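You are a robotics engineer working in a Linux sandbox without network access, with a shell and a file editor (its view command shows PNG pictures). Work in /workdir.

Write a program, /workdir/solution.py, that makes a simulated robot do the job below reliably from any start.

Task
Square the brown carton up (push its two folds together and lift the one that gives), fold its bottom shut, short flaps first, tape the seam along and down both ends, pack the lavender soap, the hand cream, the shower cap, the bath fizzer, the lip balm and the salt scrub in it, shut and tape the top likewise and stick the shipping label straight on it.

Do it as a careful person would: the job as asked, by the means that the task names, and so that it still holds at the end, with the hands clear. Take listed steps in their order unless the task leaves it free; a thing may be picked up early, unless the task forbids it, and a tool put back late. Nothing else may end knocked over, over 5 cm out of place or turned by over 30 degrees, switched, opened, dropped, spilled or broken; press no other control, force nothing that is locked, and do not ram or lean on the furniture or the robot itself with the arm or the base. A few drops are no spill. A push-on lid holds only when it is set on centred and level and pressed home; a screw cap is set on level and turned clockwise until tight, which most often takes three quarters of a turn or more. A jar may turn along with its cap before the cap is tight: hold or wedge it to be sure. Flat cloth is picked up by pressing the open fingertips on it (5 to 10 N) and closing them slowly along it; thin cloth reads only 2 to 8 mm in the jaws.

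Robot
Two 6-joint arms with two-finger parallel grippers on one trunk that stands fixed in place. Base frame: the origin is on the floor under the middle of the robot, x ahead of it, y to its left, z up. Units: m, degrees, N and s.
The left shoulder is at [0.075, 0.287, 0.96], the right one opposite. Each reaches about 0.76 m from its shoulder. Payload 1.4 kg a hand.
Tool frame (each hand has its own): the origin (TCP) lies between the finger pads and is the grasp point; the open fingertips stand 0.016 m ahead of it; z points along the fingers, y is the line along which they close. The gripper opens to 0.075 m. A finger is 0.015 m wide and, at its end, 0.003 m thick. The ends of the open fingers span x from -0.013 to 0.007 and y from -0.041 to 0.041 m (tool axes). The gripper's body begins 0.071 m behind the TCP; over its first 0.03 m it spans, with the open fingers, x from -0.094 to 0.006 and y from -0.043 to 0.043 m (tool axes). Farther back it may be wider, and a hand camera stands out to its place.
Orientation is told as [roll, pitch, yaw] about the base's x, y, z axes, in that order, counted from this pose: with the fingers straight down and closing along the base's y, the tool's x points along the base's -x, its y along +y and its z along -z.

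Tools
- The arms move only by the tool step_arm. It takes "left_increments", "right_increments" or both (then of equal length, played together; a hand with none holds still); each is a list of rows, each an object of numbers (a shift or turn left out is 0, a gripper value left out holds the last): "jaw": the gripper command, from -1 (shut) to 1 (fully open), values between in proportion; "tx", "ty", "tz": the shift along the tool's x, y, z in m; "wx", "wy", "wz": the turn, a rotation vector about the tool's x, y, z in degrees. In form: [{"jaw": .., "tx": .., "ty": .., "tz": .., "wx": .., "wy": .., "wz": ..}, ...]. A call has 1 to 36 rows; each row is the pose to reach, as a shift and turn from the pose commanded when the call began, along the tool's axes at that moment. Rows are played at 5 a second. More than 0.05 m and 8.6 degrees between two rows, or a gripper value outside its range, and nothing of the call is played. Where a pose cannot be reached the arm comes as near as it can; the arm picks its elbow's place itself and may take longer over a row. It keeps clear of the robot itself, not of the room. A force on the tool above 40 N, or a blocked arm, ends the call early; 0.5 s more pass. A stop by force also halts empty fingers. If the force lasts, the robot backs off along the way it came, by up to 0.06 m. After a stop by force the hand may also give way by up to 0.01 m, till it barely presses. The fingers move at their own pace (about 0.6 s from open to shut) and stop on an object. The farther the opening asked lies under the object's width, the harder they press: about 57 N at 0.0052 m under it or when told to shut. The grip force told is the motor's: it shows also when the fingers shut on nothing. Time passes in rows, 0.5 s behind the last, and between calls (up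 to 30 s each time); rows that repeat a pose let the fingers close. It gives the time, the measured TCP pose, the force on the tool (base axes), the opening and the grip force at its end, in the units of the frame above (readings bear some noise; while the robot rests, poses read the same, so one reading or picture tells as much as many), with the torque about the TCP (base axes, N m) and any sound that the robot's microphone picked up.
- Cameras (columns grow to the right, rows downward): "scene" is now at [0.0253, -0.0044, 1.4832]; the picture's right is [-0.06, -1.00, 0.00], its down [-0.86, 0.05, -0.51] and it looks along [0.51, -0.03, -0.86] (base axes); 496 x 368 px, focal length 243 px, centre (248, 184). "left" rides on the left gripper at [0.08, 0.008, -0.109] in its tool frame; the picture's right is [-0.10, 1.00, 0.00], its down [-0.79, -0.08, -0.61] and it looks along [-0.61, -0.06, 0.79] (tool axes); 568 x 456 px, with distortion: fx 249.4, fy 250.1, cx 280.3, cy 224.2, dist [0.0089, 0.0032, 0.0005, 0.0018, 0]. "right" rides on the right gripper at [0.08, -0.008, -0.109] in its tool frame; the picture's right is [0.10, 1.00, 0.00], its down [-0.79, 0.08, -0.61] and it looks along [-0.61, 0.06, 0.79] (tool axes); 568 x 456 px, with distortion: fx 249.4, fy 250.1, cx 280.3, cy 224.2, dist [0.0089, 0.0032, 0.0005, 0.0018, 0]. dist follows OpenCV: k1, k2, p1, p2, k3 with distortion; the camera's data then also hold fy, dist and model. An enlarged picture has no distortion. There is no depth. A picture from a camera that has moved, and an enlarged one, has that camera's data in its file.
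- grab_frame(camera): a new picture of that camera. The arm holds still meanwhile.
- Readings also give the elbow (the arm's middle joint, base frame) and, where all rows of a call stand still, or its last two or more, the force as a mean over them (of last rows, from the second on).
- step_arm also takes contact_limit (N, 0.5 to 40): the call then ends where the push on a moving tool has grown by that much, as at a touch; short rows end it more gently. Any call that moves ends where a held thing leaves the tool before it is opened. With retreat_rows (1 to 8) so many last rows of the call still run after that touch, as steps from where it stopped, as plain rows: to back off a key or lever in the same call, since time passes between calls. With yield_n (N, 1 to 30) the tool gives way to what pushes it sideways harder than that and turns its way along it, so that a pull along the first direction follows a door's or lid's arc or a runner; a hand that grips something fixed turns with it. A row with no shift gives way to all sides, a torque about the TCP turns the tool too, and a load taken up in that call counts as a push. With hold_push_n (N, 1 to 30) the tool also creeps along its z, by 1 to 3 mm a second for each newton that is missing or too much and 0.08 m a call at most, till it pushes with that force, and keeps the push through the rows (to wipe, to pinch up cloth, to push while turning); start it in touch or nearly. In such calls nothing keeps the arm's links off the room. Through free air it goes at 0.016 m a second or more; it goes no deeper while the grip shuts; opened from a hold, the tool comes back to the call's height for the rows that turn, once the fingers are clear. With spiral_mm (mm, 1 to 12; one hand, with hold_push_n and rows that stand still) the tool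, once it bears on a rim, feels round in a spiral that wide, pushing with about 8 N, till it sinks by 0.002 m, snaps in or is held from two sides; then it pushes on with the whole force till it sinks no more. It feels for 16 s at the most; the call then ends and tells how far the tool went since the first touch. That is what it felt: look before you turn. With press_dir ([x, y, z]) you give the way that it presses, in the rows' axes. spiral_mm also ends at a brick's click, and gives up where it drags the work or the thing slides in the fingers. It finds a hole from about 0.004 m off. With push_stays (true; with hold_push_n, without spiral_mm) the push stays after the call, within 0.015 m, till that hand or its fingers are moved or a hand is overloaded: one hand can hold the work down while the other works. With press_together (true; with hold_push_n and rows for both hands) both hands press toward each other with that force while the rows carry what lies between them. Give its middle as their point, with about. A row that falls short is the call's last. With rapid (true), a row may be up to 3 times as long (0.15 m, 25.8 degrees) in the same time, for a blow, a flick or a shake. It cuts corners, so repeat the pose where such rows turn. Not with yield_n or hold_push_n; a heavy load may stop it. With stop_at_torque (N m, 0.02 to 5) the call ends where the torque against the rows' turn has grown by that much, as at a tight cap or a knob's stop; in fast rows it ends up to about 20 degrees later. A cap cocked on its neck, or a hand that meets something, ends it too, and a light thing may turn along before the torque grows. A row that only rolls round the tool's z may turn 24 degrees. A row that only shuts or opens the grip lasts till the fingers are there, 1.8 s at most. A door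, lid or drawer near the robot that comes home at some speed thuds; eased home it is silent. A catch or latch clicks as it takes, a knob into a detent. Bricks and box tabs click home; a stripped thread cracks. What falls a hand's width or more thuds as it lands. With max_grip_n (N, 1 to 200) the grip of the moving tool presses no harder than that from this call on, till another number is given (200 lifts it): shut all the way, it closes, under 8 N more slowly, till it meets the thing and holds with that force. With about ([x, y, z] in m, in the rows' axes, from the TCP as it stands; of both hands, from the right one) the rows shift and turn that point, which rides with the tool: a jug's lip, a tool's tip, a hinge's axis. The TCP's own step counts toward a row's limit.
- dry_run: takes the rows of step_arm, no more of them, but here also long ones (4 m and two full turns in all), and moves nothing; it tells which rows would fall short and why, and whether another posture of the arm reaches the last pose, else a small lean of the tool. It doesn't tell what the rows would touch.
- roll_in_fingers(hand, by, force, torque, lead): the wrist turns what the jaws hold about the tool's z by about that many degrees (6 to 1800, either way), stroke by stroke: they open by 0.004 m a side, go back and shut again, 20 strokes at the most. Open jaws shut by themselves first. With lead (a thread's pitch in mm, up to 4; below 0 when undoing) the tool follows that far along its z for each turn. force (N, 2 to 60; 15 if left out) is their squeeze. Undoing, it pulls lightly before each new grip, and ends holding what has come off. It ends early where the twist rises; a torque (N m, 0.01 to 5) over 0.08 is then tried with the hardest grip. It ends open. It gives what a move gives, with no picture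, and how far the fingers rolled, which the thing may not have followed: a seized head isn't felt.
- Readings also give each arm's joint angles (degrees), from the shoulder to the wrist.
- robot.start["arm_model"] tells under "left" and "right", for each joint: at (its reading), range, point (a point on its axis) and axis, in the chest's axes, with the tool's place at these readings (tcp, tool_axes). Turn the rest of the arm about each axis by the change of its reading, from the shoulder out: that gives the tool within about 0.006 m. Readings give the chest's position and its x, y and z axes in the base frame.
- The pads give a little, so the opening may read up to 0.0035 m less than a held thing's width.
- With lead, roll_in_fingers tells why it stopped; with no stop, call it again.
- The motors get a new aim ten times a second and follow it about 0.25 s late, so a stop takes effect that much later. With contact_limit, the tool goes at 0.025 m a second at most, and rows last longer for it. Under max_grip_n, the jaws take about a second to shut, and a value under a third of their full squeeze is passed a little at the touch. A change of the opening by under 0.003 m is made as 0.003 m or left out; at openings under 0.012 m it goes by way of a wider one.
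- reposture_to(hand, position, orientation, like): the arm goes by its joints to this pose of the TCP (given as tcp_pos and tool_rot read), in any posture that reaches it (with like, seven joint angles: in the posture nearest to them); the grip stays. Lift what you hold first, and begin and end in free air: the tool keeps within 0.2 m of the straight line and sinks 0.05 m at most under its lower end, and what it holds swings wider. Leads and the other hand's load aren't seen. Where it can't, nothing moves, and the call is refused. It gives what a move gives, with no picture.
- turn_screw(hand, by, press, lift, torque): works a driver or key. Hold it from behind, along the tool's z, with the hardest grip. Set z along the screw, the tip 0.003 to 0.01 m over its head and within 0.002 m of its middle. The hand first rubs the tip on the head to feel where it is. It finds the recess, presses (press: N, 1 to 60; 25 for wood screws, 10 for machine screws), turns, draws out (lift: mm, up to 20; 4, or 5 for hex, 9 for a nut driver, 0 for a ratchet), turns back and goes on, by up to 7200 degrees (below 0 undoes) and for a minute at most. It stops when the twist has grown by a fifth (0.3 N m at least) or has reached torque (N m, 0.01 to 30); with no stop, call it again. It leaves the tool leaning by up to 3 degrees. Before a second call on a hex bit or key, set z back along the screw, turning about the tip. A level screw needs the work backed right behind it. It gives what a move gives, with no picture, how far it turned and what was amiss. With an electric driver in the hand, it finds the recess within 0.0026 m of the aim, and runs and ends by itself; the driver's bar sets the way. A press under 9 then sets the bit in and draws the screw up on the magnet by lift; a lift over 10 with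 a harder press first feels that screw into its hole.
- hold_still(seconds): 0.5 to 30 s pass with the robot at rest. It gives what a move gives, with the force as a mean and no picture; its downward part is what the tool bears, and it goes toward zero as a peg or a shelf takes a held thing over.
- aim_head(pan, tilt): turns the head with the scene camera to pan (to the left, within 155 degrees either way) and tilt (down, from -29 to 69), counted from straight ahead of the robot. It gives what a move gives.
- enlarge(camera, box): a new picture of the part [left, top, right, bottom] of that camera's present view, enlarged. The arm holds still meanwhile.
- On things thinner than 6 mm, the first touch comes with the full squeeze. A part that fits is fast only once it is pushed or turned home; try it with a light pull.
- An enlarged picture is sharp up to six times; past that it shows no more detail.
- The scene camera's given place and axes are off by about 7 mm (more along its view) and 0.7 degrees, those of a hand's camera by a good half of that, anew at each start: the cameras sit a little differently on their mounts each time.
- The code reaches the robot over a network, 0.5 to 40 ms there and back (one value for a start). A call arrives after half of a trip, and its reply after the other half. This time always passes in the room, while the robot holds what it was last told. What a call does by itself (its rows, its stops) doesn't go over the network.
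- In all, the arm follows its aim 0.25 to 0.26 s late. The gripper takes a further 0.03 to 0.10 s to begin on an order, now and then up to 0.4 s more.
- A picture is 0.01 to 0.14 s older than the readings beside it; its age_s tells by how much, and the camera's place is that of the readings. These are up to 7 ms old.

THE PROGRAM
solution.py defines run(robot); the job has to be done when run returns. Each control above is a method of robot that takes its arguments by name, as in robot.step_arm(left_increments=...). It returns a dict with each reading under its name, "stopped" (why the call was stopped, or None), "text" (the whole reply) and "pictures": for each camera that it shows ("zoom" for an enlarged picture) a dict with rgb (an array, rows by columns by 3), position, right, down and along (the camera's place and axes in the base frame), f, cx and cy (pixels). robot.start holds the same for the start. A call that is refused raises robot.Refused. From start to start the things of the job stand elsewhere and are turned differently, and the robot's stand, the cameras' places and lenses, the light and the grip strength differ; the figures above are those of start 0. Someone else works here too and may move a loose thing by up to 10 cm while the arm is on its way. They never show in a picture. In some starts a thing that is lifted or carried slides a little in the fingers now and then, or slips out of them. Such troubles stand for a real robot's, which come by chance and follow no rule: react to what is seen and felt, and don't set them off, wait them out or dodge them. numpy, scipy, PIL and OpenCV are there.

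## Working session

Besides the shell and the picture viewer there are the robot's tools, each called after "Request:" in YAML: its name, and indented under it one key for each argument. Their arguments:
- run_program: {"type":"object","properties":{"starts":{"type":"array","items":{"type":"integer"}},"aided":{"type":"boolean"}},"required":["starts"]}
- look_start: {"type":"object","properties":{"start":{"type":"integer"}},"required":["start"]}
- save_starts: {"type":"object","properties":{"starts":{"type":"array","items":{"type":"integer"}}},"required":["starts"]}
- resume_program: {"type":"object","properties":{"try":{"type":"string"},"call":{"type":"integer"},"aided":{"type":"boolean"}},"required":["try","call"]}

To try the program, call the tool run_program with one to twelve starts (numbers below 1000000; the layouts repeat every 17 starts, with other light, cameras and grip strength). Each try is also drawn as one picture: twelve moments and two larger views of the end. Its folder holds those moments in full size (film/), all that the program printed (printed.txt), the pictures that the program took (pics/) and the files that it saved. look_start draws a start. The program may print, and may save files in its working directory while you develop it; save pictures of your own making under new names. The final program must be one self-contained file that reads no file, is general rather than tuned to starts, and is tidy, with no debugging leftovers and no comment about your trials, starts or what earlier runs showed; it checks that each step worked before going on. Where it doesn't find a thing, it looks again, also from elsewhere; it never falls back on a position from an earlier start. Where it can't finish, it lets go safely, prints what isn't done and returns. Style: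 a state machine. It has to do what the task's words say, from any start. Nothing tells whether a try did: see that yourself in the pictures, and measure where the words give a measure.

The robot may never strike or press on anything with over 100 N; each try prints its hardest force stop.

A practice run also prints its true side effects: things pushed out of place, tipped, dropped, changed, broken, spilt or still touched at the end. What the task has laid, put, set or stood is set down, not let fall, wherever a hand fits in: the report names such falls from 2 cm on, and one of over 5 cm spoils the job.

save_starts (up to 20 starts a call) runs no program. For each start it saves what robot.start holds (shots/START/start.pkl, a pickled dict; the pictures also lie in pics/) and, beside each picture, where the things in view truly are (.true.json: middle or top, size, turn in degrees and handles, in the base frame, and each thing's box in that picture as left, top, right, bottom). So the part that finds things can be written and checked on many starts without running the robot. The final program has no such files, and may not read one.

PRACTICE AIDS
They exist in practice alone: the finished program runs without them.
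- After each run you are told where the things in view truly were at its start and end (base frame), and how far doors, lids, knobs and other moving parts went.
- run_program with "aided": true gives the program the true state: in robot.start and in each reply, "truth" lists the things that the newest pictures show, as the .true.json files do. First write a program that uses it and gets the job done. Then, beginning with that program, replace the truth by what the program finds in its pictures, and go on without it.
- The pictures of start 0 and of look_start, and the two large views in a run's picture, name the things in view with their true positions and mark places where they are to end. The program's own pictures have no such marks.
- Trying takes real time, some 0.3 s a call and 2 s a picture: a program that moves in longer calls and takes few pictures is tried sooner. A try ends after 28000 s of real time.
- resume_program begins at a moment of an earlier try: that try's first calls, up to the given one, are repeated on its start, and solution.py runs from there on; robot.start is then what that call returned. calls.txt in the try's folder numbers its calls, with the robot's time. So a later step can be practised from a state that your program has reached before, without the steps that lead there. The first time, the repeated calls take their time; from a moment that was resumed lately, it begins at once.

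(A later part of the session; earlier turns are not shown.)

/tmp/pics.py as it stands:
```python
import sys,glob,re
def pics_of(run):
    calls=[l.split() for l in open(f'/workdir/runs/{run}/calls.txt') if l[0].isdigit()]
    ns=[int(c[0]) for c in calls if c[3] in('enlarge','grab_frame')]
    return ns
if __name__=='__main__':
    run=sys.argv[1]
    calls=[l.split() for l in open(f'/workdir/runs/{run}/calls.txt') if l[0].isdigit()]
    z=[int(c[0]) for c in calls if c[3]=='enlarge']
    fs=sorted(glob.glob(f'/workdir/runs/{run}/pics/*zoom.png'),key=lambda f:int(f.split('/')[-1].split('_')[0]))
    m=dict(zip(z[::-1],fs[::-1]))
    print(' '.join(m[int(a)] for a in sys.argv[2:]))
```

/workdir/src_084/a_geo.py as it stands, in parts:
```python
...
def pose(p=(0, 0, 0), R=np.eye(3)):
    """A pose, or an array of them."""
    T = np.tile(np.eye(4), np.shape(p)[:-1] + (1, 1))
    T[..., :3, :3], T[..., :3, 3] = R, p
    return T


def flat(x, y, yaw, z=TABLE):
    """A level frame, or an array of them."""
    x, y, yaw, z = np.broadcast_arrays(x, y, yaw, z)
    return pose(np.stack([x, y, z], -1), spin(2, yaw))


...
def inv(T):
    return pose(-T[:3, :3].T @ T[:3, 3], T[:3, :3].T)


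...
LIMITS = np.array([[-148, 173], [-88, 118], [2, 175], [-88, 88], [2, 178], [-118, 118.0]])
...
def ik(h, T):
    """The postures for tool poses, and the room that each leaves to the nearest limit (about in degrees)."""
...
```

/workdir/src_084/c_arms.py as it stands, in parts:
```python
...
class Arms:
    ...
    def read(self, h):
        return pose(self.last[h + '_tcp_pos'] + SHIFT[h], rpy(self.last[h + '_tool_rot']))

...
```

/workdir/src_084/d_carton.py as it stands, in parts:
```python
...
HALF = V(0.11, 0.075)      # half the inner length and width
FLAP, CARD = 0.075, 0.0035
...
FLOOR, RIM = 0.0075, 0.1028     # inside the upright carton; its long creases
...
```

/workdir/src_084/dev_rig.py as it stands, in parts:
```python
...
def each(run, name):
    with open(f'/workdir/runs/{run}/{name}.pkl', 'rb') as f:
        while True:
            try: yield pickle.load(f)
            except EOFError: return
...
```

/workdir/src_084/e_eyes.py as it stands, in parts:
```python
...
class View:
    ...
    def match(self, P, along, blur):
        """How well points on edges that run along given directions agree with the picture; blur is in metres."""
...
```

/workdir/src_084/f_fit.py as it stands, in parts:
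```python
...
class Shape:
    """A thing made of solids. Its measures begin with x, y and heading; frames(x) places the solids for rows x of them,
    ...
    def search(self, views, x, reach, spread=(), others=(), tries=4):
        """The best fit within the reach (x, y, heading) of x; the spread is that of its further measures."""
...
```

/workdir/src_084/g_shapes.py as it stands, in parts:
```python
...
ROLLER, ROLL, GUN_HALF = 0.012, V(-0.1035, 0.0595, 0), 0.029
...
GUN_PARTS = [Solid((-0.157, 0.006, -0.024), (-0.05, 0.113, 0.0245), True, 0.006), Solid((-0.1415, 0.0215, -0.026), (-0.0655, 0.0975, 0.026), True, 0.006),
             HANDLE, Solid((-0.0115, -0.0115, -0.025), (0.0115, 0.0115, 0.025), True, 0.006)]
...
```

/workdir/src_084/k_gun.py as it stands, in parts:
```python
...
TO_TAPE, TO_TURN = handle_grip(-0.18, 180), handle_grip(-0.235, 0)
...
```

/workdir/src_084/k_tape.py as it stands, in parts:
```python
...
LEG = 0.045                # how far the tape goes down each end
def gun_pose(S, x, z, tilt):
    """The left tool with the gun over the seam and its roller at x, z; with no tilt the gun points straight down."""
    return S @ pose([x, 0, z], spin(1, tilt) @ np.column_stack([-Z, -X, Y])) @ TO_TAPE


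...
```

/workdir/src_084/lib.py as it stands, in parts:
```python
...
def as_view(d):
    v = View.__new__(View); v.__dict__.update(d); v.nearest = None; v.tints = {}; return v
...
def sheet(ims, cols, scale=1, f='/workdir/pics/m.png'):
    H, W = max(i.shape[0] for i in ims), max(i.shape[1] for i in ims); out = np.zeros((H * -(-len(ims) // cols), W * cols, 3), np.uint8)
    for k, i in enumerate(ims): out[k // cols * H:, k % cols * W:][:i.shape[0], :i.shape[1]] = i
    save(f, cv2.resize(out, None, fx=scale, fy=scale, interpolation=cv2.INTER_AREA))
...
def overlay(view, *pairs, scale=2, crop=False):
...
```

```bash
cd /workdir; cat src/dev_rig.py; python3 dev/pics.py 084_start18 196; python3 dev/pics.py 084_start25 194
```

```text
import pickle, os, time, sys, glob
np.set_printoptions(precision=4, suppress=True, linewidth=170)
def log(*a):
    with open('log.txt', 'a') as f: print(*a, file=f)
def each(run, name):
    with open(f'/workdir/runs/{run}/{name}.pkl', 'rb') as f:
        while True:
            try: yield pickle.load(f)
            except EOFError: return
def cam_pose(pic): return pose(pic['position'], np.column_stack([pic['right'], pic['down'], pic['along']]))
def mm(p): return (np.asarray(p) * 1000).round().astype(int)
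def true_carton(T, way):
    T = {t['name'][13:]: t for t in T if t['name'].startswith('brown carton')}
    def now(n, d=0): return T[n]['now'] if n in T else d
    th = now('left wall', now('right wall', 180 - now('back wall', 90))); c = T.get('')
    if way == SIDEWAYS: return None
    order = {STANDING: 'left front right back', UPRIGHT: 'right front left back', LYING: 'left back right front'}[way].split()
    ends = ('top', 'bottom') if way == UPRIGHT else ('bottom', 'top')
    fl = [now(f'{n} {e} flap', np.nan) for e in ends for n in order]
    if way == LYING: return V(*c['centre'][:2], c['yaw'] + 90, th, *fl) if c else None
    if way == UPRIGHT and 'inside' in T: return V(*T['inside']['top'][:2], wrap(T['inside']['yaw'] - 30, 180) + 30, 90, *fl)
    if not c: return None
    R = turn(Z, c['yaw'] + 180 * (way == STANDING)); return V(*(V(*c['centre'][:2]) + (R @ V(-0.075 * cos(th), -0.075 * sin(th) - 0.00175, 0))[:2]), wrap(c['yaw'] + 180 * (way == STANDING)), th, *fl)
def truths(T):
    out = {}
    if 'red tape gun' in T: t = T['red tape gun']; out['tape gun'] = spot_of(flat(*t['centre'][:2], t['yaw']) @ pose(V(0.1393, -0.05, 0) + ROLL))
    if 'shipping label' in T: t = T['shipping label']; out['label feeder'] = V(*t['centre'][:2], t['yaw'] + 90)
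    if 'gift tray' in T: t = T['gift tray']; out['tray'] = V(*t['centre'][:2], t['yaw'])
    if 'carton leaflet' in T: t = T['carton leaflet']; out['leaflet'] = spot_of(flat(*t['centre'][:2], t['yaw'] + 90) @ pose([-.0965, 0, 0]))
    for good in GOODS:
        if good[0] in T: t = T[good[0]]; out[good[0]] = V(*t['centre'][:2], t['yaw'])
    return out
def brief(x): return ' '.join(f'{v:.0f}' for v in (*x[:2] * 1000, *x[2:8]))
class Dev(Bench):
    strict, snaps, stop_at = True, True, ()
    def __init__(self, robot):
        self.n = 0; self.fresh = []; super().__init__(robot)
    def call(self, name, **kw):
        r = super().call(name, **kw); self.n += 1
        if 'truth' in r and r['pictures']: self.fresh = r['truth']
        if name == 'step_arm':
            extra = [l for l in r['text'].split('\n') if not l.startswith(('t:', 'stops so far', 'left_', 'right_', 'chest', 'head', 'left joints', 'right joints'))]
            if extra: log('   call', self.n, '|', ' / '.join(extra).replace("the force on the tool changed by as much as was asked; the commanded pose now lies on the row's line, as far along as the tool got", 'CONTACT')[:300])
        return r
    def everything(self): return [self.carton, self.gun, self.feeder, self.tray, self.leaflet]
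    def enter(self, job, state):
        log(f'== {state} call {self.n} t {self.last.get("t", 0):.0f} cpu {time.process_time():.0f}')
        d = {k: getattr(self, k) for k in ('bias', 'push', 'drag', 'sent', 'aim', 'n', 'edge', 'heap')}
        d.update(stamp=stamp(self.last), state=state, SHIFT=SHIFT, ZERO=ZERO, mount=self.eyes.mount, whole={k: v for k, v in self.eyes.whole.__dict__.items() if k not in ('nearest', 'tints')}, way=self.carton.way, taped=self.carton.taped,
                 x={t.name: t.x for t in self.everything() + self.goods}, things=[t.name for t in self.things], lie={t.name: (t.shapes + [t.shape]).index(t.shape) for t in self.everything() + self.goods}, job={k: v for k, v in job.__dict__.items() if k != 'g'})
        with open('states.pkl', 'ab') as f: pickle.dump(d, f)
        if state in self.stop_at: raise SystemExit
    def restore(self, job, d):
        self.__dict__.update({k: d[k] for k in ('bias', 'push', 'drag', 'sent', 'aim', 'n', 'edge')}); SHIFT.update(d['SHIFT']); ZERO.update(d['ZERO'])
        self.eyes.mount = d['mount']; self.eyes.whole = View.__new__(View); self.eyes.whole.__dict__.update(d['whole']); self.carton.shape = CARTON[d['way']]; self.carton.taped = d.get('taped', set())
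        self.goods = [t for t in self.goods if t.name in d['x']]
        for t in self.everything() + self.goods:
            t.x = np.r_[d['x'][t.name], np.zeros(len(t.x))][:len(t.x)]; t.lost = t.name not in d['things']
            if 'lie' in d: t.shape = (t.shapes + [BARE_FEEDER])[d['lie'][t.name]]
        self.things = [t for t in self.everything() + self.goods if t.name in d['things']]; job.__dict__.update(d['job']); job.failures = Counter(job.failures); self.heap = d.get('heap', .036)
        if 'lie' not in d:
            self.edge = np.r_[self.edge, -.4]
            self.gun.x = spot_of(flat(*self.gun.x) @ pose(ROLL)); job.failures = dict.fromkeys(job.STEPS, 0)
            job.gun_spot = self.gun.x if job.gun_home is not None else None
            job.gun_home = self.gun.x if job.gun_home is None else spot_of(job.gun_home @ pose(ROLL))
    def report(self, thing, fits, views):
        ev, mean, count, shape, x = max(fits, key=lambda f: f[0])
        true = true_carton(self.fresh, CARTON.index(shape)) if thing is self.carton else truths({t['name']: t for t in self.fresh}).get(thing.name)
        log(f'      [{self.n}] see {thing.name}: {brief(x)} r{mean:.2f} n{count}', *[f'({f[0]:.0f})' for f in fits if len(fits) > 1], '' if true is None else '| true ' + brief(true))
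        with open('fits.pkl', 'ab') as f: pickle.dump((self.n, thing.name, CARTON.index(shape) if thing is self.carton else None, thing.x, x, true, [(v.T, v.f, v.c, v.arms, cv2.imencode('.png', v.rgb)[1]) for v in views]), f)
    def show(self, tag='', hands=HANDS, F=None):
        out = []
        for h in hands:
            T = self.tcp(h); R = np.eye(3) if F is None else F[:3, :3].T; p = at(T, self.load[h].point); p = p if F is None else at(inv(F), p)
            out.append(f"{h[0]} {mm(p)} e{mm(-R @ self.error(h))} {gap(T, self.aim[h])[1]:.0f}d F{(R @ self.force(h)).round().astype(int)} w{self.width(h) * 1000:.0f}")
        log(f'[{self.n}] {tag}', ' | '.join(out))
    def snap(self, p, times=2.5):
        if not self.snaps: return
        u, v = self.eyes.whole.pixel(p); H, W = self.eyes.whole.rgb.shape[:2]; a, b = W / times / 2, H / times / 2
        u = np.clip(u, a, W - a); v = np.clip(v, b, H - b)
        self.call('enlarge', camera='scene', box=[int(u - a), int(v - b), int(u + a), int(v + b)])
        true = true_carton(self.fresh, self.carton.way); log(f'      [{self.n}] snap', '' if true is None else brief(true))
def check(h, Ts, blocks=(), width=0.0, other=None, tag=''):
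    Q, room = ik(h, np.array(Ts))
    log('   check', tag, h, 'room', room.round(), 'apart', mm(clearance(*balls(h, Q, hand_balls(width)), [], other)) if other is not None else '')
def resumed(robot):
    """The saved state that fits robot.start, if this is a resumed try."""
    if robot.start['t'] < 1: return None
    for f in sorted(glob.glob('/workdir/runs/*/states.pkl'))[::-1]:
        for d in each(f.split('/')[-2], 'states'):
            if 'stamp' in d and np.allclose(d['stamp'], stamp(robot.start), atol=2e-4): return d
    raise RuntimeError('no state')
def stamp(r): return np.r_[r['left_tcp_pos'], r['right_tcp_pos']]
def run(robot):
    d = resumed(robot)
    if d: Eyes.__init__ = lambda self, g: setattr(self, 'g', g)
    g = Dev(robot); job = Job(g)
    if d: g.restore(job, d)
    try: trial(g, job)
    except SystemExit: pass
/workdir/runs/084_start18/pics/225_zoom.png
/workdir/runs/084_start25/pics/223_zoom.png
```

```bash
cd /workdir; for d in runs/07[5-9]_* runs/08[0-4]_*; do f=$d/log.txt; [ -f $f ] || continue; python3 - "$f" <<'E'
import sys,re
L=open(sys.argv[1]).read().split('\n')
i=0
while i<len(L):
    if L[i].startswith('== near_flap') and int(L[i].split()[3])<400:
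        j=i+1; out=[]; tr=''; s13=''
        while j<len(L) and not L[j].startswith('== '):
            l=L[j]
            if l.startswith('   trace'): tr=' '.join(l.split()[2:9])
            if re.match(r'\[\d+\] 13 ',l): s13=l.split('|')[1]
            m=re.search(r'snap (.*)',l)
            if m and 'heard' not in l: out.append('S['+' '.join(m.group(1).split()[3:7:3])+']'); break
            j+=1
        print(sys.argv[1].split('/')[1], *out, tr, s13)
    i+=1
E
done 2>&1 | cut -c1-220
```

```text
075_start10 S[92 31] 2.2 36/48 42/28 44/22 45/18 46/17 47/14  r [-102   37  228] e[ 0 -1  0] 1d F[ 4  1 -1] w32
075_start11 S[95 32] 2.3 38/45 43/28 45/22 46/19 47/17 46/14  r [-101   40  229] e[1 2 1] 0d F[ 6  2 -1] w32
075_start5 S[91 34] 3.1 29/31 23/16 24/20 26/22 27/17 28/14  r [-102   39  228] e[0 1 1] 1d F[7 0 0] w32
075_start6 S[96 29] 2.4 38/45 43/28 45/22 46/18 48/16 49/13  r [-102   38  227] e[ 0  0 -1] 0d F[ 7  0 -1] w32
076_start0 S[91 38] 3.2 29/29 23/15 24/19 26/22 27/17 28/15  r [-102   39  229] e[0 1 1] 0d F[6 0 0] w32
076_start15 S[95 33] 2.0 56/41 58/26 58/22 57/20 56/17 54/15  r [-101   40  227] e[1 2 0] 1d F[7 2 0] w32
076_start2 S[92 30] 2.3 44/45 49/28 50/23 52/19 53/17 52/14  r [-101   38  228] e[1 0 0] 0d F[6 1 0] w32
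076_start6 S[90 31] 2.2 38/45 43/28 45/22 46/19 47/17 48/14  r [-102   39  228] e[0 1 1] 0d F[6 1 1] w32
079_start12 S[98 24] 3.2 33/32 39/34 41/28 43/23 35/16 37/13  r [-101   40  228] e[1 2 1] 0d F[ 4  0 -3] w32
079_start3 S[101 21] 3.6 26/32 37/34 39/28 33/17 34/17 35/14  r [-104   39  224] e[-2  1 -4] 1d F[5 1 0] w32
079_start3 S[90 31] 2.6 41/37 55/25 59/21 60/19 60/16 58/14  r [-101   38  228] e[1 0 0] 1d F[4 1 1] w32
079_start4 S[92 32] 2.5 38/40 42/28 43/22 44/18 45/17 44/14  r [-104   38  228] e[-1  0  0] 0d F[6 2 1] w32
079_start7 S[93 32] 5.8 24/33 30/34 31/28 23/21 24/17 26/14  r [-103   39  225] e[-1  1 -3] 1d F[ 6  1 -1] w32
081_start21 S[91 38] 2.8 30/32 33/30 35/23 36/18 36/14 37/13  r [-102   38  228] e[0 0 0] 0d F[ 3 -1 -3] w32
081_start30 S[91 33] 2.3 43/44 48/28 50/22 51/18 52/16 53/14  r [-102   38  227] e[ 0  0 -1] 0d F[6 1 0] w32
081_start31 S[91 32] 2.6 44/44 49/27 51/22 53/18 54/16 55/13  r [-102   37  228] e[ 0 -1  0] 0d F[6 2 0] w32
081_start33 S[91 31] 2.4 38/46 43/28 45/22 46/18 48/16 49/14  r [-102   38  226] e[ 0  0 -1] 0d F[ 6  0 -1] w32
084_start18 S[101 19] 2.9 28/30 22/16 24/20 25/22 26/17 27/14  r [-102   39  228] e[0 1 1] 1d F[ 6  1 -1] w32
084_start18 S[91 31] 2.4 38/45 43/28 45/22 47/18 48/16 49/13  r [-101   39  229] e[1 1 1] 1d F[4 1 1] w32
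084_start25 S[97 22] 3.0 28/29 21/15 22/17 24/17 24/17 25/15  r [-102   40  229] e[0 2 2] 0d F[5 2 0] w32
084_start25 S[81 42] 2.0 47/38 51/25 53/22 54/20 55/18 55/16  r [-96  39 231] e[6 1 3] 2d F[3 1 1] w32
084_start31 S[92 35] 3.0 35/32 28/16 29/21 31/22 32/17 33/14  r [-103   39  228] e[-1  1  1] 0d F[5 1 0] w32
084_start33 S[91 31] 2.9 29/32 22/15 24/19 25/22 26/17 27/14  r [-103   39  226] e[-1  1 -2] 0d F[5 0 0] w32
```

View /workdir/runs/084_start18/pics/225_zoom.png

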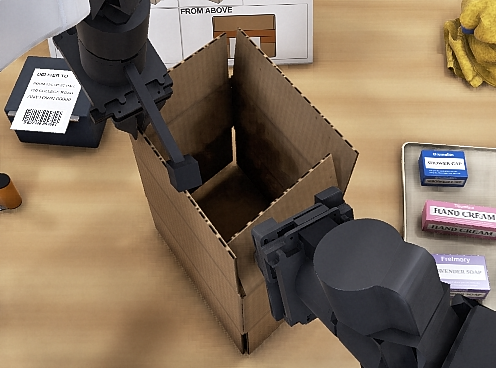

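```bash
cd /workdir; for d in runs/07[6-9]_* runs/08[0-4]_*; do f=$d/log.txt; [ -f $f ] || continue; echo -n "$(basename $d): "; grep -E "^   slip|== tape|whole|TROUBLE tape" $f | sed -E 's/^   slip \[ *(-?[0-9]+) +(-?[0-9]+)\] (-?[0-9.]+) rate.*roller \[ *(-?[0-9]+) +(-?[0-9]+) +(-?[0-9]+)\]/\3(\6)/; s/== tape.*/|/; s/TROUBLE tape (.{12}).*/!\1/; s/   whole /w:/' | tr '\n' ' '; echo; done
```

```text
076_start0: | -2.3(1) -2.9(3) 
076_start15: | -8.7(15) -3.3(3) 
076_start2: | -3.7(5) -7.0(12) !the roller i | -3.7(8) -3.6(8) 
076_start6: | -3.6(7) -3.3(7) | -3.0(8) -8.4(26) -3.9(7) -2.3(4) !the tape doe | -3.8(9) -3.4(9) 
077_start0: 
077_start2: 
077_start5: 
077_start6: 
079_start12: | -1.5(-1) -6.0(9) w:True 
079_start3: | -3.3(5) -3.3(6) w:True | -5.6(9) -6.8(12) w:True 
079_start4: | -2.6(3) -3.0(5) w:False !the tape doe | -3.0(6) -2.9(6) w:True | -2.2(4) -3.4(6) w:True 
079_start7: | -3.7(8) -5.8(14) w:True | -3.4(9) -7.8(19) -6.0(12) -3.4(7) w:True 
080_start12: | -3.6(7) -8.3(17) -2.3(4) -3.1(6) w:True 
081_start21: | -3.1(6) -2.9(5) w:True | -2.2(3) -2.5(4) w:True 
081_start30: | -2.4(6) -3.0(7) w:True | -3.4(6) -2.4(5) w:True 
081_start31: | -2.6(8) -4.5(12) w:True 
081_start33: | -5.3(7) -1.4(-1) !the roller d | -5.5(8) -2.7(2) !the roller d | -5.8(9) -7.4(13) !the roller d 
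082_start33: -4.7(5) -1.2(-2) 
083_start33: -3.9(5) -1.6(1) 
084_start18: | -3.3(6) !something ha | -3.1(7) -4.2(8) w:True | -3.0(7) -3.5(7) w:True 
084_start25: | -3.9(8) -3.2(7) w:True 
084_start31: | -4.3(12) -6.5(18) -3.7(12) -10.7(31) -3.3(9) -7.4(18) !the tape gun | -3.6(8) -3.7(9) w:True | -3.9(8) -6.6(18) -4.1(13) -5.2(15) -4.1(11) -3.4(10) !stopped in r | -2.9(7) -3.1(7) !stopped in r | -3.1(9) -6.5(19) -4.1(10) -6.9(17) -4.5(12) !something ha 
084_start33: | -4.3(5) -7.2(10) w:True | -5.8(8) -3.1(3) w:True 
```

```bash
cd /workdir; cat src/lib.py; cat src/g_shapes.py; cat dev/pics.py; cat dev/gunfit.py
```

```text
import glob, json
for f in sorted(glob.glob('/workdir/src/[a-z]_*.py')) + ['/workdir/src/dev_rig.py']: exec(open(f).read())
exec(open('/workdir/dev/tools.py').read().split('\n', 1)[1])
log = print
def as_view(d):
    v = View.__new__(View); v.__dict__.update(d); v.nearest = None; v.tints = {}; return v
def cal(run):
    views, shots, mount = pickle.load(open(f'/workdir/runs/{run}/cal.pkl', 'rb')); return [as_view(v) for v in views], shots, mount
def sheet(ims, cols, scale=1, f='/workdir/pics/m.png'):
    H, W = max(i.shape[0] for i in ims), max(i.shape[1] for i in ims); out = np.zeros((H * -(-len(ims) // cols), W * cols, 3), np.uint8)
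    for k, i in enumerate(ims): out[k // cols * H:, k % cols * W:][:i.shape[0], :i.shape[1]] = i
    save(f, cv2.resize(out, None, fx=scale, fy=scale, interpolation=cv2.INTER_AREA))
class FakeG:
    def correct(self, h, shift, zero): SHIFT[h] += shift; ZERO[h] += zero
def recal(run):
    for h in HANDS: SHIFT[h] *= 0; ZERO[h] *= 0
    views, shots, mount = cal(run); e = Eyes.__new__(Eyes); e.g = FakeG(); e.mount = mount; e.whole = as_view(views[0].__dict__); e.solve(views, shots)
    for v, T in zip(views, [e.whole.T] * 4 + [fk(h, q + ZERO[h]) @ e.mount[h] for h, q in shots]): v.T, v.eye = T, T[:3, 3]
    e.views = views; return e
def six(D): return f'{(D[:3,3]*1000).round(1)} {np.degrees(rotvec(D[:3,:3])).round(2)}'
def gauge(views,T):
    tr=truths(T); items=[]; names=[n for n in ('gun','carton','tray','feeder') if n in tr]
    for v in views:
        for n in names:
            shape,y=tr[n]; k=shape.visible(v,y,[tr[m] for m in names if m!=n]); k[::2]=False
            if k.sum()>20: items.append((v,*[a[0] for a in shape.points(y[None],k)]))
    rng=np.random.default_rng(0); g=np.zeros(6); w=V(*[.006]*3,*[.012]*3); C=pose([.45,.1,.75])
    for blur in np.geomspace(.01,.001,14):
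        rows=g+w*rng.normal(size=(250,6)); G=np.array([C@nudge(r)@inv(C) for r in rows]); RT=G[:,:3,:3].transpose(0,2,1)
        tot=sum(v.match(p@RT+G[:,None,:3,3],d@RT,blur).sum(1) for v,p,d in items); b=rows[np.argsort(-tot)[:20]]; g,w=b.mean(0),.7*b.std(0)+.4*w
    return C@nudge(g)@inv(C),six(nudge(g)),(tot.max()/sum(len(p) for _,p,_ in items)).round(2)

def survey(run):
    views, truth, head, mount, zero = pickle.load(open(f'/workdir/runs/{run}/survey.pkl', 'rb')); return [as_view(v) for v in views], truth
def overlay(view, *pairs, scale=2, crop=False):
    im = cv2.resize(view.rgb, None, fx=scale, fy=scale, interpolation=cv2.INTER_CUBIC); allp = []
    for shape, x in pairs:
        seen = shape.visible(view, V(*x)); P, D = shape.points(V(*x)[None], seen)
        if not seen.any(): continue
        for p, m in zip((view.pixel(P[0]) + .5) * scale - .5, view.match(P, D, 0)[0]):
            cv2.circle(im, tuple((p * 8).round().astype(int)), 9, (0, 255, 0) if m > .3 else (255, 0, 255), -1, cv2.LINE_AA, 3); allp.append(p)
    if crop and allp:
        lo, hi = np.maximum(np.min(allp, 0) - 25, 0).astype(int), (np.max(allp, 0) + 25).astype(int); im = im[lo[1]:hi[1], lo[0]:hi[0]]
    return np.ascontiguousarray(im)
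def survey2(run):
    vs, T, hs, G, c = pickle.load(open(f'/workdir/runs/{run}/survey2.pkl', 'rb')); return [as_view(v) for v in vs], T, [as_view(v) for v in hs], G
def best_views(views, shape, x, n):
    return sorted(views, key=lambda v: -shape.visible(v, x).sum() / np.linalg.norm(v.eye - V(*x[:2], TABLE)))[:n]
HEAD11 = nudge(np.r_[V(10.7, -9, 15.7) / 1000, np.radians([-.73, .52, -.14])])
def old_views(run):
    tr = [(n, T) for n, k, T in each(run, 'truth') if k == 'enlarge']; fs = sorted(glob.glob(f'/workdir/runs/{run}/pics/*zoom.png'))[-len(tr):]
    st = {d['n']: d for d in each(run, 'states')} if os.path.exists(f'/workdir/runs/{run}/states.pkl') else {}
    for (n, T), f in zip(tr, fs):
        pic = load(f); arms = np.zeros((0, 3)), np.zeros(0)
        if n - 1 in st: arms = [np.concatenate(p) for p in zip(*[swept(h, [shifted(st[n - 1]['aim'][h], V(.01, -.002, .004))], hand_balls(.03)) for h in HANDS])]
        yield n, View(pic, given_pose(pic) @ HEAD11, arms), T
def fits(run):
    for n, name, way, x0, x, true, vs in each(run, 'fits'):
        yield n, name, way, x0, x, true, [as_view(dict(T=T, eye=T[:3, 3], f=f, c=c, arms=arms, rgb=cv2.imdecode(png, 1))) for T, f, c, arms, png in vs]
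LYING, STANDING, SIDEWAYS, UPRIGHT = range(4)


def carton_frames(way, x):
    """Frames of the walls and flaps. The measures: x, y, heading, the angle between the walls, the four flaps at the upper
    (or near) end, and the four at the other. A lying carton's frame is in the middle of its lowest wall."""
    angle, zero = x[:, 3], np.zeros(len(x))
    side = HALF[1] * cos(angle), HALF[1] * sin(angle)
    if way == LYING:
        B = flat(zero, -side[0], 0, CARD + side[1]) @ pose(R=np.column_stack([Y, -Z, -X]))
    else:
        B = {STANDING: pose(Z * (WALL / 2 + FLAP)), SIDEWAYS: pose(Z * (HALF[0] + CARD), spin(1, 90)), UPRIGHT: pose(Z * (RIM - WALL / 2))}[way]
    walls = [flat(HALF[0], 0, angle - 90, 0), flat(*side, 90, 0), flat(-HALF[0], 0, angle + 90, 0), flat(-side[0], -side[1], 270, 0)]
    walls = (flat(*x.T[:3]) @ B)[:, None] @ np.stack(walls, 1)
    hinges = np.tile(np.eye(4), (len(x), 8, 1, 1))
    hinges[:, :, :3, :3] = np.repeat([np.eye(3), spin(0, 180)], 4, 0) @ spin(1, -x[:, 4:])
    hinges[:, :, 0, 3], hinges[:, :, 2, 3] = CARD / 2, np.outer([1, -1], [SHORT_WALL / 2, WALL / 2] * 2).ravel()
    return np.concatenate([walls, np.tile(walls, (1, 2, 1, 1)) @ hinges], 1)


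SHORT_WALL = 0.094
SHUT_BELOW = V(90, 0, 0, 0, 0, 90, 90, 90, 90)
PANELS = [Solid((0, -w, -h / 2), (CARD, w, h / 2), step=0.011) for w, h in [(HALF[1], SHORT_WALL), (HALF[0], WALL)] * 2]
PANELS += [Solid((-CARD / 2, -w, 0), (CARD / 2, w, FLAP), step=0.011).above(0.001) for w in [HALF[1] - 0.004, HALF[0] - 0.0005] * 4]
CARTON = [Shape(PANELS, 0.22 if way == LYING else 0.15, frames=lambda x, way=way: carton_frames(way, x)) for way in range(4)]

# The gun's frame lies in the middle of its roller, with x from the handle to the nose and y toward the roll; its measures
# tell where the roll is. It is kept on its side plate, and may come to lie with that up.
ROLLER, ROLL, GUN_HALF = 0.012, V(-0.1035, 0.0595, 0), 0.029
HANDLE = Solid((-0.292, 0.0225, -0.014), (-0.163, 0.0415, 0.015), step=0.005)
GUN_PARTS = [Solid((-0.157, 0.006, -0.024), (-0.05, 0.113, 0.0245), True, 0.006), Solid((-0.1415, 0.0215, -0.026), (-0.0655, 0.0975, 0.026), True, 0.006),
             HANDLE, Solid((-0.0115, -0.0115, -0.025), (0.0115, 0.0115, 0.025), True, 0.006)]
SIDE_PLATE = Plate([(0.002, 0.005), (-0.075, 0.074), (-0.178, 0.072), (-0.178, 0.017), (-0.003, -0.002)], -GUN_HALF, -0.026)
GUN = Shape(GUN_PARTS, 0.2, (355, 0.28), base=pose(GUN_HALF * Z - ROLL))
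TAPE_ROLL = Shape(GUN_PARTS[:2], 0.06, (355, 0.28), base=pose(GUN_HALF * Z - ROLL))
GUN_OVER = Shape(GUN_PARTS + [SIDE_PLATE], 0.2, base=pose(GUN_HALF * Z, spin(0, 180)) @ pose(-ROLL))
FEEDER = Shape([Solid((-0.023, -0.059, 0), (0.082, 0.059, 0.074)), Solid((-0.0575, -0.0385, 0.075), (0.057, 0.0385, 0.0765), step=0.006)], 0.08)
BARE_FEEDER = Shape(FEEDER.solids[:1], 0.08)
TRAY = Shape([Solid((-0.11, -0.135, 0), (0.11, 0.135, 0.01))], 0.15)
TRAY_FLOOR = 0.004
LEAFLET = Shape([Solid((0, -0.21, 0), (0.002, 0.21, 0.297), step=0.012, frame=pose(R=spin(1, 30)))], 0.2)




def propped(height, x):
    """Frames of a solid with its middle at a height. The measures: x, y, heading, how much higher it lies, and its two tilts."""
    return (flat(*x.T[:3], TABLE + height + np.maximum(x[:, 3], -TRAY_FLOOR)) @ pose(np.zeros((len(x), 3)), spin(0, x[:, 4]) @ spin(1, x[:, 5])))[:, None]


import sys,glob,re
def pics_of(run):
    calls=[l.split() for l in open(f'/workdir/runs/{run}/calls.txt') if l[0].isdigit()]
    ns=[int(c[0]) for c in calls if c[3] in('enlarge','grab_frame')]
    return ns
if __name__=='__main__':
    run=sys.argv[1]
    calls=[l.split() for l in open(f'/workdir/runs/{run}/calls.txt') if l[0].isdigit()]
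    z=[int(c[0]) for c in calls if c[3]=='enlarge']
    fs=sorted(glob.glob(f'/workdir/runs/{run}/pics/*zoom.png'),key=lambda f:int(f.split('/')[-1].split('_')[0]))
    m=dict(zip(z[::-1],fs[::-1]))
    print(' '.join(m[int(a)] for a in sys.argv[2:]))
exec(open('/workdir/src/lib.py').read())
import re, subprocess
def pic(run, n):
    return load(subprocess.check_output(['python3', '/workdir/dev/pics.py', run, str(n)], text=True).strip())
def gunfit(run, n, d, p, tilt=0):
    v = View(pic(run, n), d['whole']['T'], (np.zeros((0, 3)), np.zeros(0)))
    S = flat(*d['x']['carton'][:3]); G = gun_pose(S, p[0], p[2], tilt) @ inv(TO_TAPE); G = shifted(G, S[:3, 1] * p[1])
    for h in HANDS: ZERO[h][:] = d['ZERO'][h]
    v.arms = swept('left', [G @ TO_TAPE], hand_balls(0.022))
    def frames(x):
        R = S[:3, :3] @ Rotation.from_rotvec(np.radians(x[:, 3:])).as_matrix() @ S[:3, :3].T
        return np.repeat(pose(G[:3, 3] + x[:, :3] @ S[:3, :3].T, R @ G[:3, :3])[:, None], len(GUN_PARTS), 1)
    sh = Shape(GUN_PARTS, 0.2, frames=frames); best = []
    for k in range(6):
        x = np.random.default_rng(k).normal(size=6) * V(.002, .003, .002, 3, 3, 3)
        for b in (0.005, 0.002): x = sh.refine([v], x, V(.004, .004, .003, 3, 3, 3), (), b)
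        best.append((sh.rate([v], x)[1], x))
    best.sort(key=lambda b: -b[0])
    return best, overlay(v, (sh, best[0][1]), scale=1.5)
ims = []
for run in sys.argv[1:]:
    ds = {d['n']: d for d in each(run if run != '082_start33' else '081_start33', 'states')}; d = ds.get(363) if run == '082_start33' else None; last = None
    for l in open(f'/workdir/runs/{run}/log.txt'):
        if l.startswith('=='): d = ds[int(l.split()[3])] if l.startswith('== tape') else None; last = None
        m = re.match(r"\[\d+\] \[(.*?)\] l \[ *(-?\d+) +(-?\d+) +(-?\d+)\]", l)
        if m and d: last = V(*map(int, m.groups()[1:])) / 1000, float(m[1].split()[2])
        m = re.match(r" +\[(\d+)\] snap (.*)", l)
        if m and d and last is not None and last[1] == 0:
            best, im = gunfit(run, int(m[1]), d, last[0]); ims.append(im)
            print(run, m[1], mm(last[0]), 'yaw err %.0f' % (d['x']['carton'][2] - float(m[2].split()[2])), *[f'| {r:.2f} {mm(x[:3])} {x[3:].round(1)}' for r, x in best[:2]], flush=True); last = None
sheet(ims[:6], 3, 0.6)
```

```bash
cd /workdir; cat > /tmp/sl.py <<'E'
exec(open('/workdir/src/lib.py').read())
ims=[]
for k,(n,T,x,(VT,f,c,arms,png)) in enumerate(each(sys.argv[1],'slips')):
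    if k not in map(int,sys.argv[2:]): continue
    v=as_view(dict(T=VT,eye=VT[:3,3],f=f,c=c,arms=arms,rgb=cv2.imdecode(png,1)))
    pad=pose(R=np.column_stack([Z,X,Y]))
    slips=lambda x: pad@flat(*x.T,0)@inv(pad)
    shape = Shape(GUN_PARTS, 0.2, frames=lambda x: np.repeat((T @ slips(x) @ inv(TO_TAPE))[:, None], len(GUN_PARTS), 1))
    print(k,n,x)
    ims.append(overlay(v,(shape,x),scale=1))
sheet(ims,2,1)
E
python3 /tmp/sl.py 084_start31 2 3 4 5
```

```text
2 350 [ 0.0001 -0.0028 -3.7053]
3 355 [ -0.0028   0.003  -10.6669]
4 371 [-0.001  -0.0018 -3.298 ]
5 376 [-0.0051 -0.0027 -7.3939]
```

View /workdir/pics/m.png

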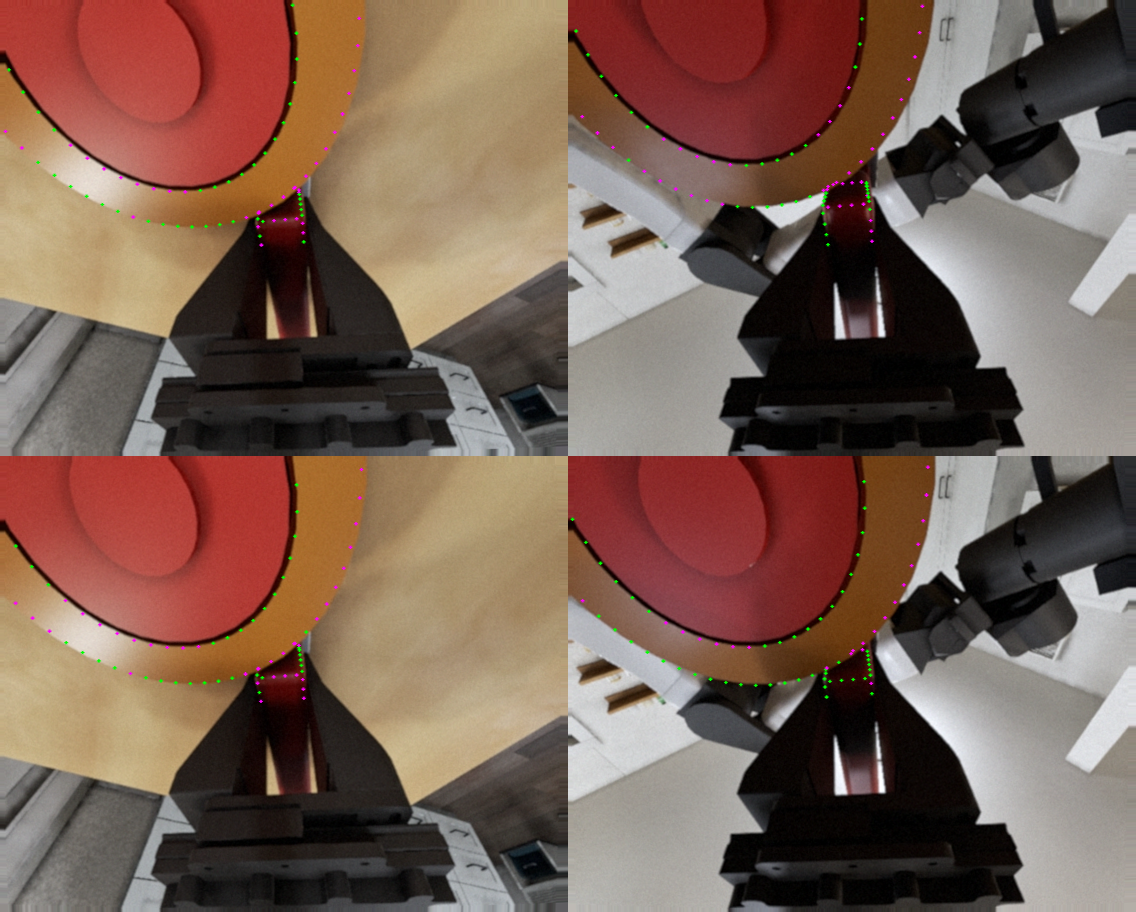

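```bash
cd /workdir; cat src/e_eyes.py | sed -n 1,110p; cat > /tmp/r.py <<'E'
exec(open('/workdir/src/lib.py').read())
for x in ((.44,.016,18),(.448,.022,18),(.42,.057,36),(.39,.02,32),(.375,0,28)):
    S=flat(*x); rim=RIM; end, top, low = HALF[0] + CARD + ROLLER, rim + CARD + ROLLER, rim + CARD - LEG
    P=[(-end,low,0),(-.09,top,0),(0.02,top,30),(.098,top,62),(end,top,62),(end,rim-.016,62),(end,low+.008,62),(end+.007,low+.008,34),(end+.035,low,30)]
    Q,room=ik('left',np.array([gun_pose(S,*p) for p in P])); print(x,room.round(), Q[5].round())
print(LIMITS)
E
python3 /tmp/r.py; grep -n "^97[0-5] \|^106[6-9] " runs/084_start31/calls.txt | cut -c1-250
```

```text
# ------------------------------------------------------------------- sight

class View:
    """A picture freed of distortion, the camera's pose, and the balls that stand for the arms in it."""

    def __init__(self, picture, T, arms):
        self.T, self.eye, self.arms = T, T[:3, 3], arms
        self.f, self.c = V(picture['f'], picture.get('fy', picture['f'])), V(picture['cx'], picture['cy']) - 0.5
        self.rgb, self.nearest, self.tints = np.ascontiguousarray(picture['rgb'], np.uint8), None, {}
        if 'dist' in picture:
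            K = np.array([[self.f[0], 0, self.c[0]], [0, self.f[1], self.c[1]], [0, 0, 1]])
            maps = cv2.initUndistortRectifyMap(K, V(*picture['dist']), None, K, self.rgb.shape[1::-1], cv2.CV_32FC1)
            self.rgb = cv2.remap(self.rgb, *maps, cv2.INTER_CUBIC, borderMode=cv2.BORDER_REPLICATE)

    def pixel(self, P):
        d = (P - self.eye) @ self.T[:3, :3]
        return d[..., :2] / np.maximum(d[..., 2:], 0.01) * self.f + self.c

    def ray(self, uv):
        return np.c_[(uv - self.c) / self.f, np.ones(len(uv))] @ self.T[:3, :3].T

    def shows(self, P, margin=0.007):
        """Which points lie in the picture and not behind an arm."""
        (O, r), d, uv = self.arms, P - self.eye, self.pixel(P)
        far, apart = np.linalg.norm(d, axis=1, keepdims=True), np.linalg.norm(O - self.eye, axis=1)
        t = d / far @ (O - self.eye).T
        behind = (apart ** 2 - t * t < (r + margin) ** 2) & (t > 0) & (t < far + r) & (apart > r + 0.03)
        return ~behind.any(1) & np.all((uv > 3) & (uv < V(*self.rgb.shape[1::-1]) - 4), 1)

    def edges(self):
        """For twelve directions, at twice the picture's size: the distance to the nearest edge that runs so, in eighths of a pixel."""
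        if self.nearest is None:
            fine = cv2.resize(np.log(self.rgb.astype(np.float32) + 25), None, fx=2, fy=2, interpolation=cv2.INTER_CUBIC)
            fine = cv2.GaussianBlur(fine, (0, 0), 1.5)
            dx, dy = (cv2.Sobel(fine, -1, *d) / 4 for d in ((1, 0), (0, 1)))
            a, b = (cv2.GaussianBlur(m.mean(2), (0, 0), 1) for m in (dx * dx - dy * dy, 2 * dx * dy))
            steep, across = np.hypot(a, b) ** 0.5, np.arctan2(b, a) / 2
            least = max(0.011, 2.2 * np.median(steep))
            edge = cv2.Canny(*((steep * f(across) * 2e4).astype(np.int16) for f in (np.cos, np.sin)), least * 2e4, least * 3.5e4, L2gradient=True) > 0
            maps = [cv2.distanceTransform(1 - (edge & (np.abs(wrap(np.degrees(across) + 90 - 15 * k, 180)) < 16)).astype(np.uint8), cv2.DIST_L2, 5) for k in range(12)]
            self.nearest = np.minimum(np.array(maps) * 4, 255).astype(np.uint8)
        return self.nearest

    def match(self, P, along, blur):
        """How well points on edges that run along given directions agree with the picture; blur is in metres."""
        nearest, uv = self.edges(), self.pixel(P)
        d = self.pixel(P + 0.002 * along) - uv
        k = np.rint(np.arctan2(d[..., 1], d[..., 0]) * 12 / np.pi).astype(int)
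        u, v = (np.clip((uv[..., i] * 2 + 1).astype(int), 0, nearest.shape[2 - i] - 1) for i in (0, 1))
        width = max(1.2, blur * self.f[0] / np.linalg.norm(P.reshape(-1, 3)[::17].mean(0) - self.eye))
        bell = np.exp(-0.5 * (np.arange(256) / 8 / min(width, 14)) ** 2)
        return bell[nearest[k % 12, v, u]] - 0.4 * bell[nearest[(k + 6) % 12, v, u]]

    def tinted(self, P, paint, blur):
        """How much the picture has of a paint (hue, least saturation) round the points."""
        key = paint, max(1, round(blur * self.f[0] / np.linalg.norm(P.reshape(-1, 3)[0] - self.eye)))
        if key not in self.tints:
            hue, saturation, light = cv2.cvtColor(self.rgb.astype(np.float32), cv2.COLOR_RGB2HSV).transpose(2, 0, 1)
            tint = np.clip((saturation - paint[1]) / 0.1, 0, 1) * np.exp(-(wrap(hue - paint[0]) / 24) ** 4) * (light > 35)
            self.tints[key] = cv2.GaussianBlur(tint, (0, 0), key[1])
        u, v = np.moveaxis(np.clip(self.pixel(P) + 0.5, 0, V(*self.rgb.shape[1::-1]) - 1).astype(int), -1, 0)
        return self.tints[key][v, u]

    def colour(self, P):
        u, v = np.clip(self.pixel(P) + 0.5, 0, V(*self.rgb.shape[1::-1]) - 1).astype(int).T
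        return cv2.blur(self.rgb, (5, 5))[v, u] + 1.0

    def features(self):
        keys, signs = cv2.SIFT_create(1500, contrastThreshold=0.02).detectAndCompute(cv2.cvtColor(self.rgb, cv2.COLOR_RGB2GRAY), None)
        uv = np.array([k.pt for k in keys]) - 0.25
        ok = self.shows(self.eye + 3 * self.ray(uv), 0.012)
        return (uv[ok] - self.c) / self.f, np.sqrt(signs[ok] / signs[ok].sum(1, keepdims=True))


def given_pose(picture):
    R = np.column_stack([picture['right'], picture['down'], picture['along']])
    return pose(picture['position'], Rotation.from_matrix(R).as_matrix())


def nudge(v):
    return pose(v[:3], Rotation.from_rotvec(v[3:]).as_matrix())


def differ(A, B):
    """Shifts and turns from the poses B to the poses A."""
    return np.c_[A[:, :3, 3] - B[:, :3, 3], rotvec(A[:, :3, :3] @ B[:, :3, :3].transpose(0, 2, 1))].ravel()


def find_tracks(found, P, slack):
    """Spots that show in three pictures or more: for each sighting its picture, its spot and its direction.

    The camera poses P may be off by the slack (radians)."""
    rays = [np.c_[xy, np.ones(len(xy))] @ T[:3, :3].T for (xy, _), T in zip(found, P)]
    rays = [(u / np.linalg.norm(u, axis=1, keepdims=True)).astype(np.float32) for u in rays]
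    first, pairs = np.cumsum([0] + [len(u) for u in rays]), []
    for i, j in zip(*np.triu_indices(len(P), 1)):
        base = (P[j, :3, 3] - P[i, :3, 3]).astype(np.float32)
        if base.any():
            across = np.cross(base, rays[i])
            off = np.abs(across / np.linalg.norm(across, axis=1, keepdims=True) @ rays[j].T)
            possible = (off < slack) & (rays[j] @ base < (rays[i] @ base)[:, None] + slack * np.linalg.norm(base))
        else:
            possible = rays[i] @ rays[j].T > np.cos(0.004)
        alike = found[i][1] @ found[j][1].T * possible
        a, b = np.arange(len(alike)), alike.argmax(1)
        best, mutual = alike[a, b], alike.argmax(0)[b] == a
        alike[a, b] = 0
        ok = np.flatnonzero(mutual & (1 - best < 0.55 * (1 - np.maximum(alike.max(1), 0.84))))
        if slack > 0.05:
            agree = cv2.findEssentialMat(found[i][0][ok], found[j][0][b[ok]], np.eye(3), cv2.RANSAC, 0.99, 0.004, 300)[1] if len(ok) >= 12 else None
(0.44, 0.016, 18) [20. 30. 29.  4. -5. -4. -5. 18. 14.] [  3.  90.  14. -14.  21.  62.]
(0.448, 0.022, 18) [20. 31. 28.  1. -7. -7. -7. 16. 12.] [  2.  90.  14. -14.  20.  62.]
(0.42, 0.057, 36) [18. 26. 38. 28. 26. 26. 26. 31. 30.] [ -8.  56.  83. -49.  28.  62.]
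(0.39, 0.02, 32) [19. 26. 37. 29. 28. 28. 28. 32. 31.] [ -2.  54.  88. -52.  30.  62.]
(0.375, 0, 28) [19. 26. 38. 29. 27. 27. 27. 32. 31.] [  1.  55.  86. -51.  29.  62.]
[[-148.  173.]
 [ -88.  118.]
 [   2.  175.]
 [ -88.   88.]
 [   2.  178.]
 [-118.  118.]]
970:970 1288.4 s step_arm
971:971 1289.3 s step_arm
972:972 1290.8 s step_arm
973:973 1291.6 s step_arm
974:974 1292.3 s step_arm
975:975 1294.3 s step_arm
1066:1066 1424.9 s step_arm
1067:1067 1425.9 s step_arm
1068:1068 1427.2 s step_arm
1069:1069 1428.1 s step_arm
```

```bash
cd /workdir; cat /tmp/off.py; python3 /tmp/off.py 084_start33 084_start25 084_start18 084_start31 2>&1 | cut -c1-250; for s in 33 25; do grep -n -A14 "== tape" runs/084_start$s/log.txt | head -16 | cut -c1-170; done
```

```text
exec(open('/workdir/src/lib.py').read())
import re
for run in sys.argv[1:]:
    ds = {d['n']: d for d in each(run if run[:3] not in ('082','083') else '081_start33', 'states')}; d = ds.get(363) if run[:3] in ('082','083') else None; out=[]; h=''; true=None
    for l in list(open(f'/workdir/runs/{run}/log.txt'))+['== end call 0']:
        if l.startswith('=='):
            if out: print(run, ' '.join(out))
            d = ds[int(l.split()[3])] if l.startswith('== tape') else None; out=[]
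        if not d: continue
        if 'heard:' in l: h=('R' if 'rip' in l else '')+('S' if 'snap' in l else ''); continue
        m = re.match(r" +\[(\d+)\] snap (\d.*)", l)
        if m: true=V(*map(float,m[2].split()[:3]))*(.001,.001,1); out.append('.')
        m = re.match(r"\[\d+\] \[(.*?)\] l \[ *(-?\d+) +(-?\d+) +(-?\d+)\]", l)
        if m:
            p=at(inv(flat(*true))@flat(*d['x']['carton'][:3]), V(*map(int, m.groups()[1:]))/1000)
            out.append(f'{p[1]*1000:.0f}{h}')
        if l.startswith('['): h=''
084_start33 . . 7 7R 7 . 5R 6 3 8R 7 6 6R . 8R 4 4R 7R 8R 6R 5R 3R 1R 1 0R 0 1 -1 -1 7 . -0 -2 -4S
084_start33 . . -2R -3 -3 . -5R -4 -7 -4R -5 -3 -4R . -1R 3R -4 -3R -0R -1R 0R 1R 2R 1 -1R -1 0R -1 -2 -1 . -1 3S
084_start25 . . 13R 13 13 . 9R 11 7R 10R 9 10 9R . 12R 13 11R 12R 11 11R 9R 9R 7R 6 9R 8 6 8 7R 7 . 2 5 4S
084_start18 . .
084_start18 . . 2 1 1 -10 -11 -11 9 10 10 1 1 1 . 6R 6 8 4R 8R 9 10 10R . 12R 16 17R 20R 20R 19R 21R 24R 22 26R 26R 25 24 25R 25 29 31R . 10 7 3 2S
084_start18 . . -2 -3R -3 . -6R -5 -8R -4R -5 -3 -2R . -0R -1 -1R -3R -3R -1R 0R -2R -2R -1 -3R -4 -4 -3 -5R -4 . 2 6S
084_start31 . .
084_start31 . . 1 1 1 -9 -9 -8 12 12 11 3 3 2 . 1R 2 4 0R 0R 0 0 1R . 4R 1 3R 4R 5R 5R 3R 2R 3R 0R 1R -0 -1 1R -0 -1 2R . 3 3S
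084_start31 . . 0R 0 -1 . 0R -1 -1R -4R -3 -2 -2R . 1R 1 0R 0R 1R -0R -0 -0R -1R -2
084_start31 . . 2 3R 2 . -7RS -8 -7 -8R -9 -10 -6 -17 -18 -18 4 3 3 -6 -7 -7 -9R . -7R -5 -5R -6R -6R -6R -7R -4R -4 -6R
084_start31 . .
158:== tape call 318 t 389 cpu 59
159-   choose shut_long right 28 room 29 clear 17 apart 32
160-   trace left 0.0 49/41 49/38 50/34 50/30 49/26 49/22 48/17
161-      [320] see carton: 427 22 35 88 90 49 86 38 r0.75 n241 | true 424 22 34 89 87 45 86 38
162-[327] shut l [-49  19 183] e[ 1 -2  1] 1d F[ 0 -1 -7] w0 | r [-303 -221  240] e[ 0 -2 -4] 0d F[0 0 0] w0
163-      [328] snap 432 16 36 89 90 90 90 38
164-[336] shut l [-49  19 183] e[ 1 -2  1] 1d F[-1 -1 -8] w0 | r [ 51   5 185] e[-3  4 -1] 2d F[  0   1 -18] w66
165-      [337] snap 430 19 36 89 90 90 90 90
166-   choose back_off left 10 room 50 clear 20 apart 36
167-      [342] see carton: 434 18 35 88 90 87 90 90 r0.75 n294 | true 430 19 36 89 90 90 90 90
168-      [344] see tape gun: 514 445 -56 r0.82 n179 | true 512 444 -55
169-[350] gun l [448 492 749] e[ 0 -1 -1] 0d F[-3 -1 -1] w22
170-   slip [-9 -2] -4.3 rate [ 0.84 72.  ] roller [-2  0  5]
171-   choose bring_gun left 0 room 28 clear 60 apart 60
172-   slip [-12  -1] -7.2 rate [ 0.76 76.  ] roller [-2  0 10]
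--
177:== tape call 333 t 408 cpu 63
178-   choose shut_long right 29 room 30 clear 19 apart 32
179-   trace left 0.0 48/37 48/36 48/33 48/29 47/25 47/21 47/17
180-      [335] see carton: 417 37 31 88 89 46 81 34 r0.76 n207 | true 414 35 31 90 87 44 86 34
181-[339] shut l [-47  19 187] e[ 3 -2  5] 1d F[-1  0 -5] w0 | r [-285 -254  243] e[ 2  1 -1] 0d F[ 0  0 -1] w0
182-      [340] snap 421 27 32 89 90 90 90 34
183-[345] shut l [-48  19 187] e[ 2 -2  5] 1d F[ 0  0 -7] w0 | r [ 55   5 187] e[1 4 1] 1d F[  0   0 -17] w65
184-      [346] snap 421 28 32 89 90 90 90 90
185-   choose back_off left 6 room 40 clear 19 apart 49
186-      [351] see carton: 424 31 32 88 90 90 89 90 r0.77 n289 | true 421 28 32 89 90 90 90 90
187-      [353] see tape gun: 452 473 -54 r0.85 n174 | true 452 472 -54
188-[356] gun l [385 519 749] e[ 0  0 -1] 0d F[2 2 0] w22
189-   slip [-4 -2] -3.9 rate [ 0.8 75. ] roller [-2  0  8]
190-   choose bring_gun left 0 room 25 clear 60 apart 60
191-   slip [-3 -2] -3.2 rate [ 0.82 73.  ] roller [-2  0  7]
```

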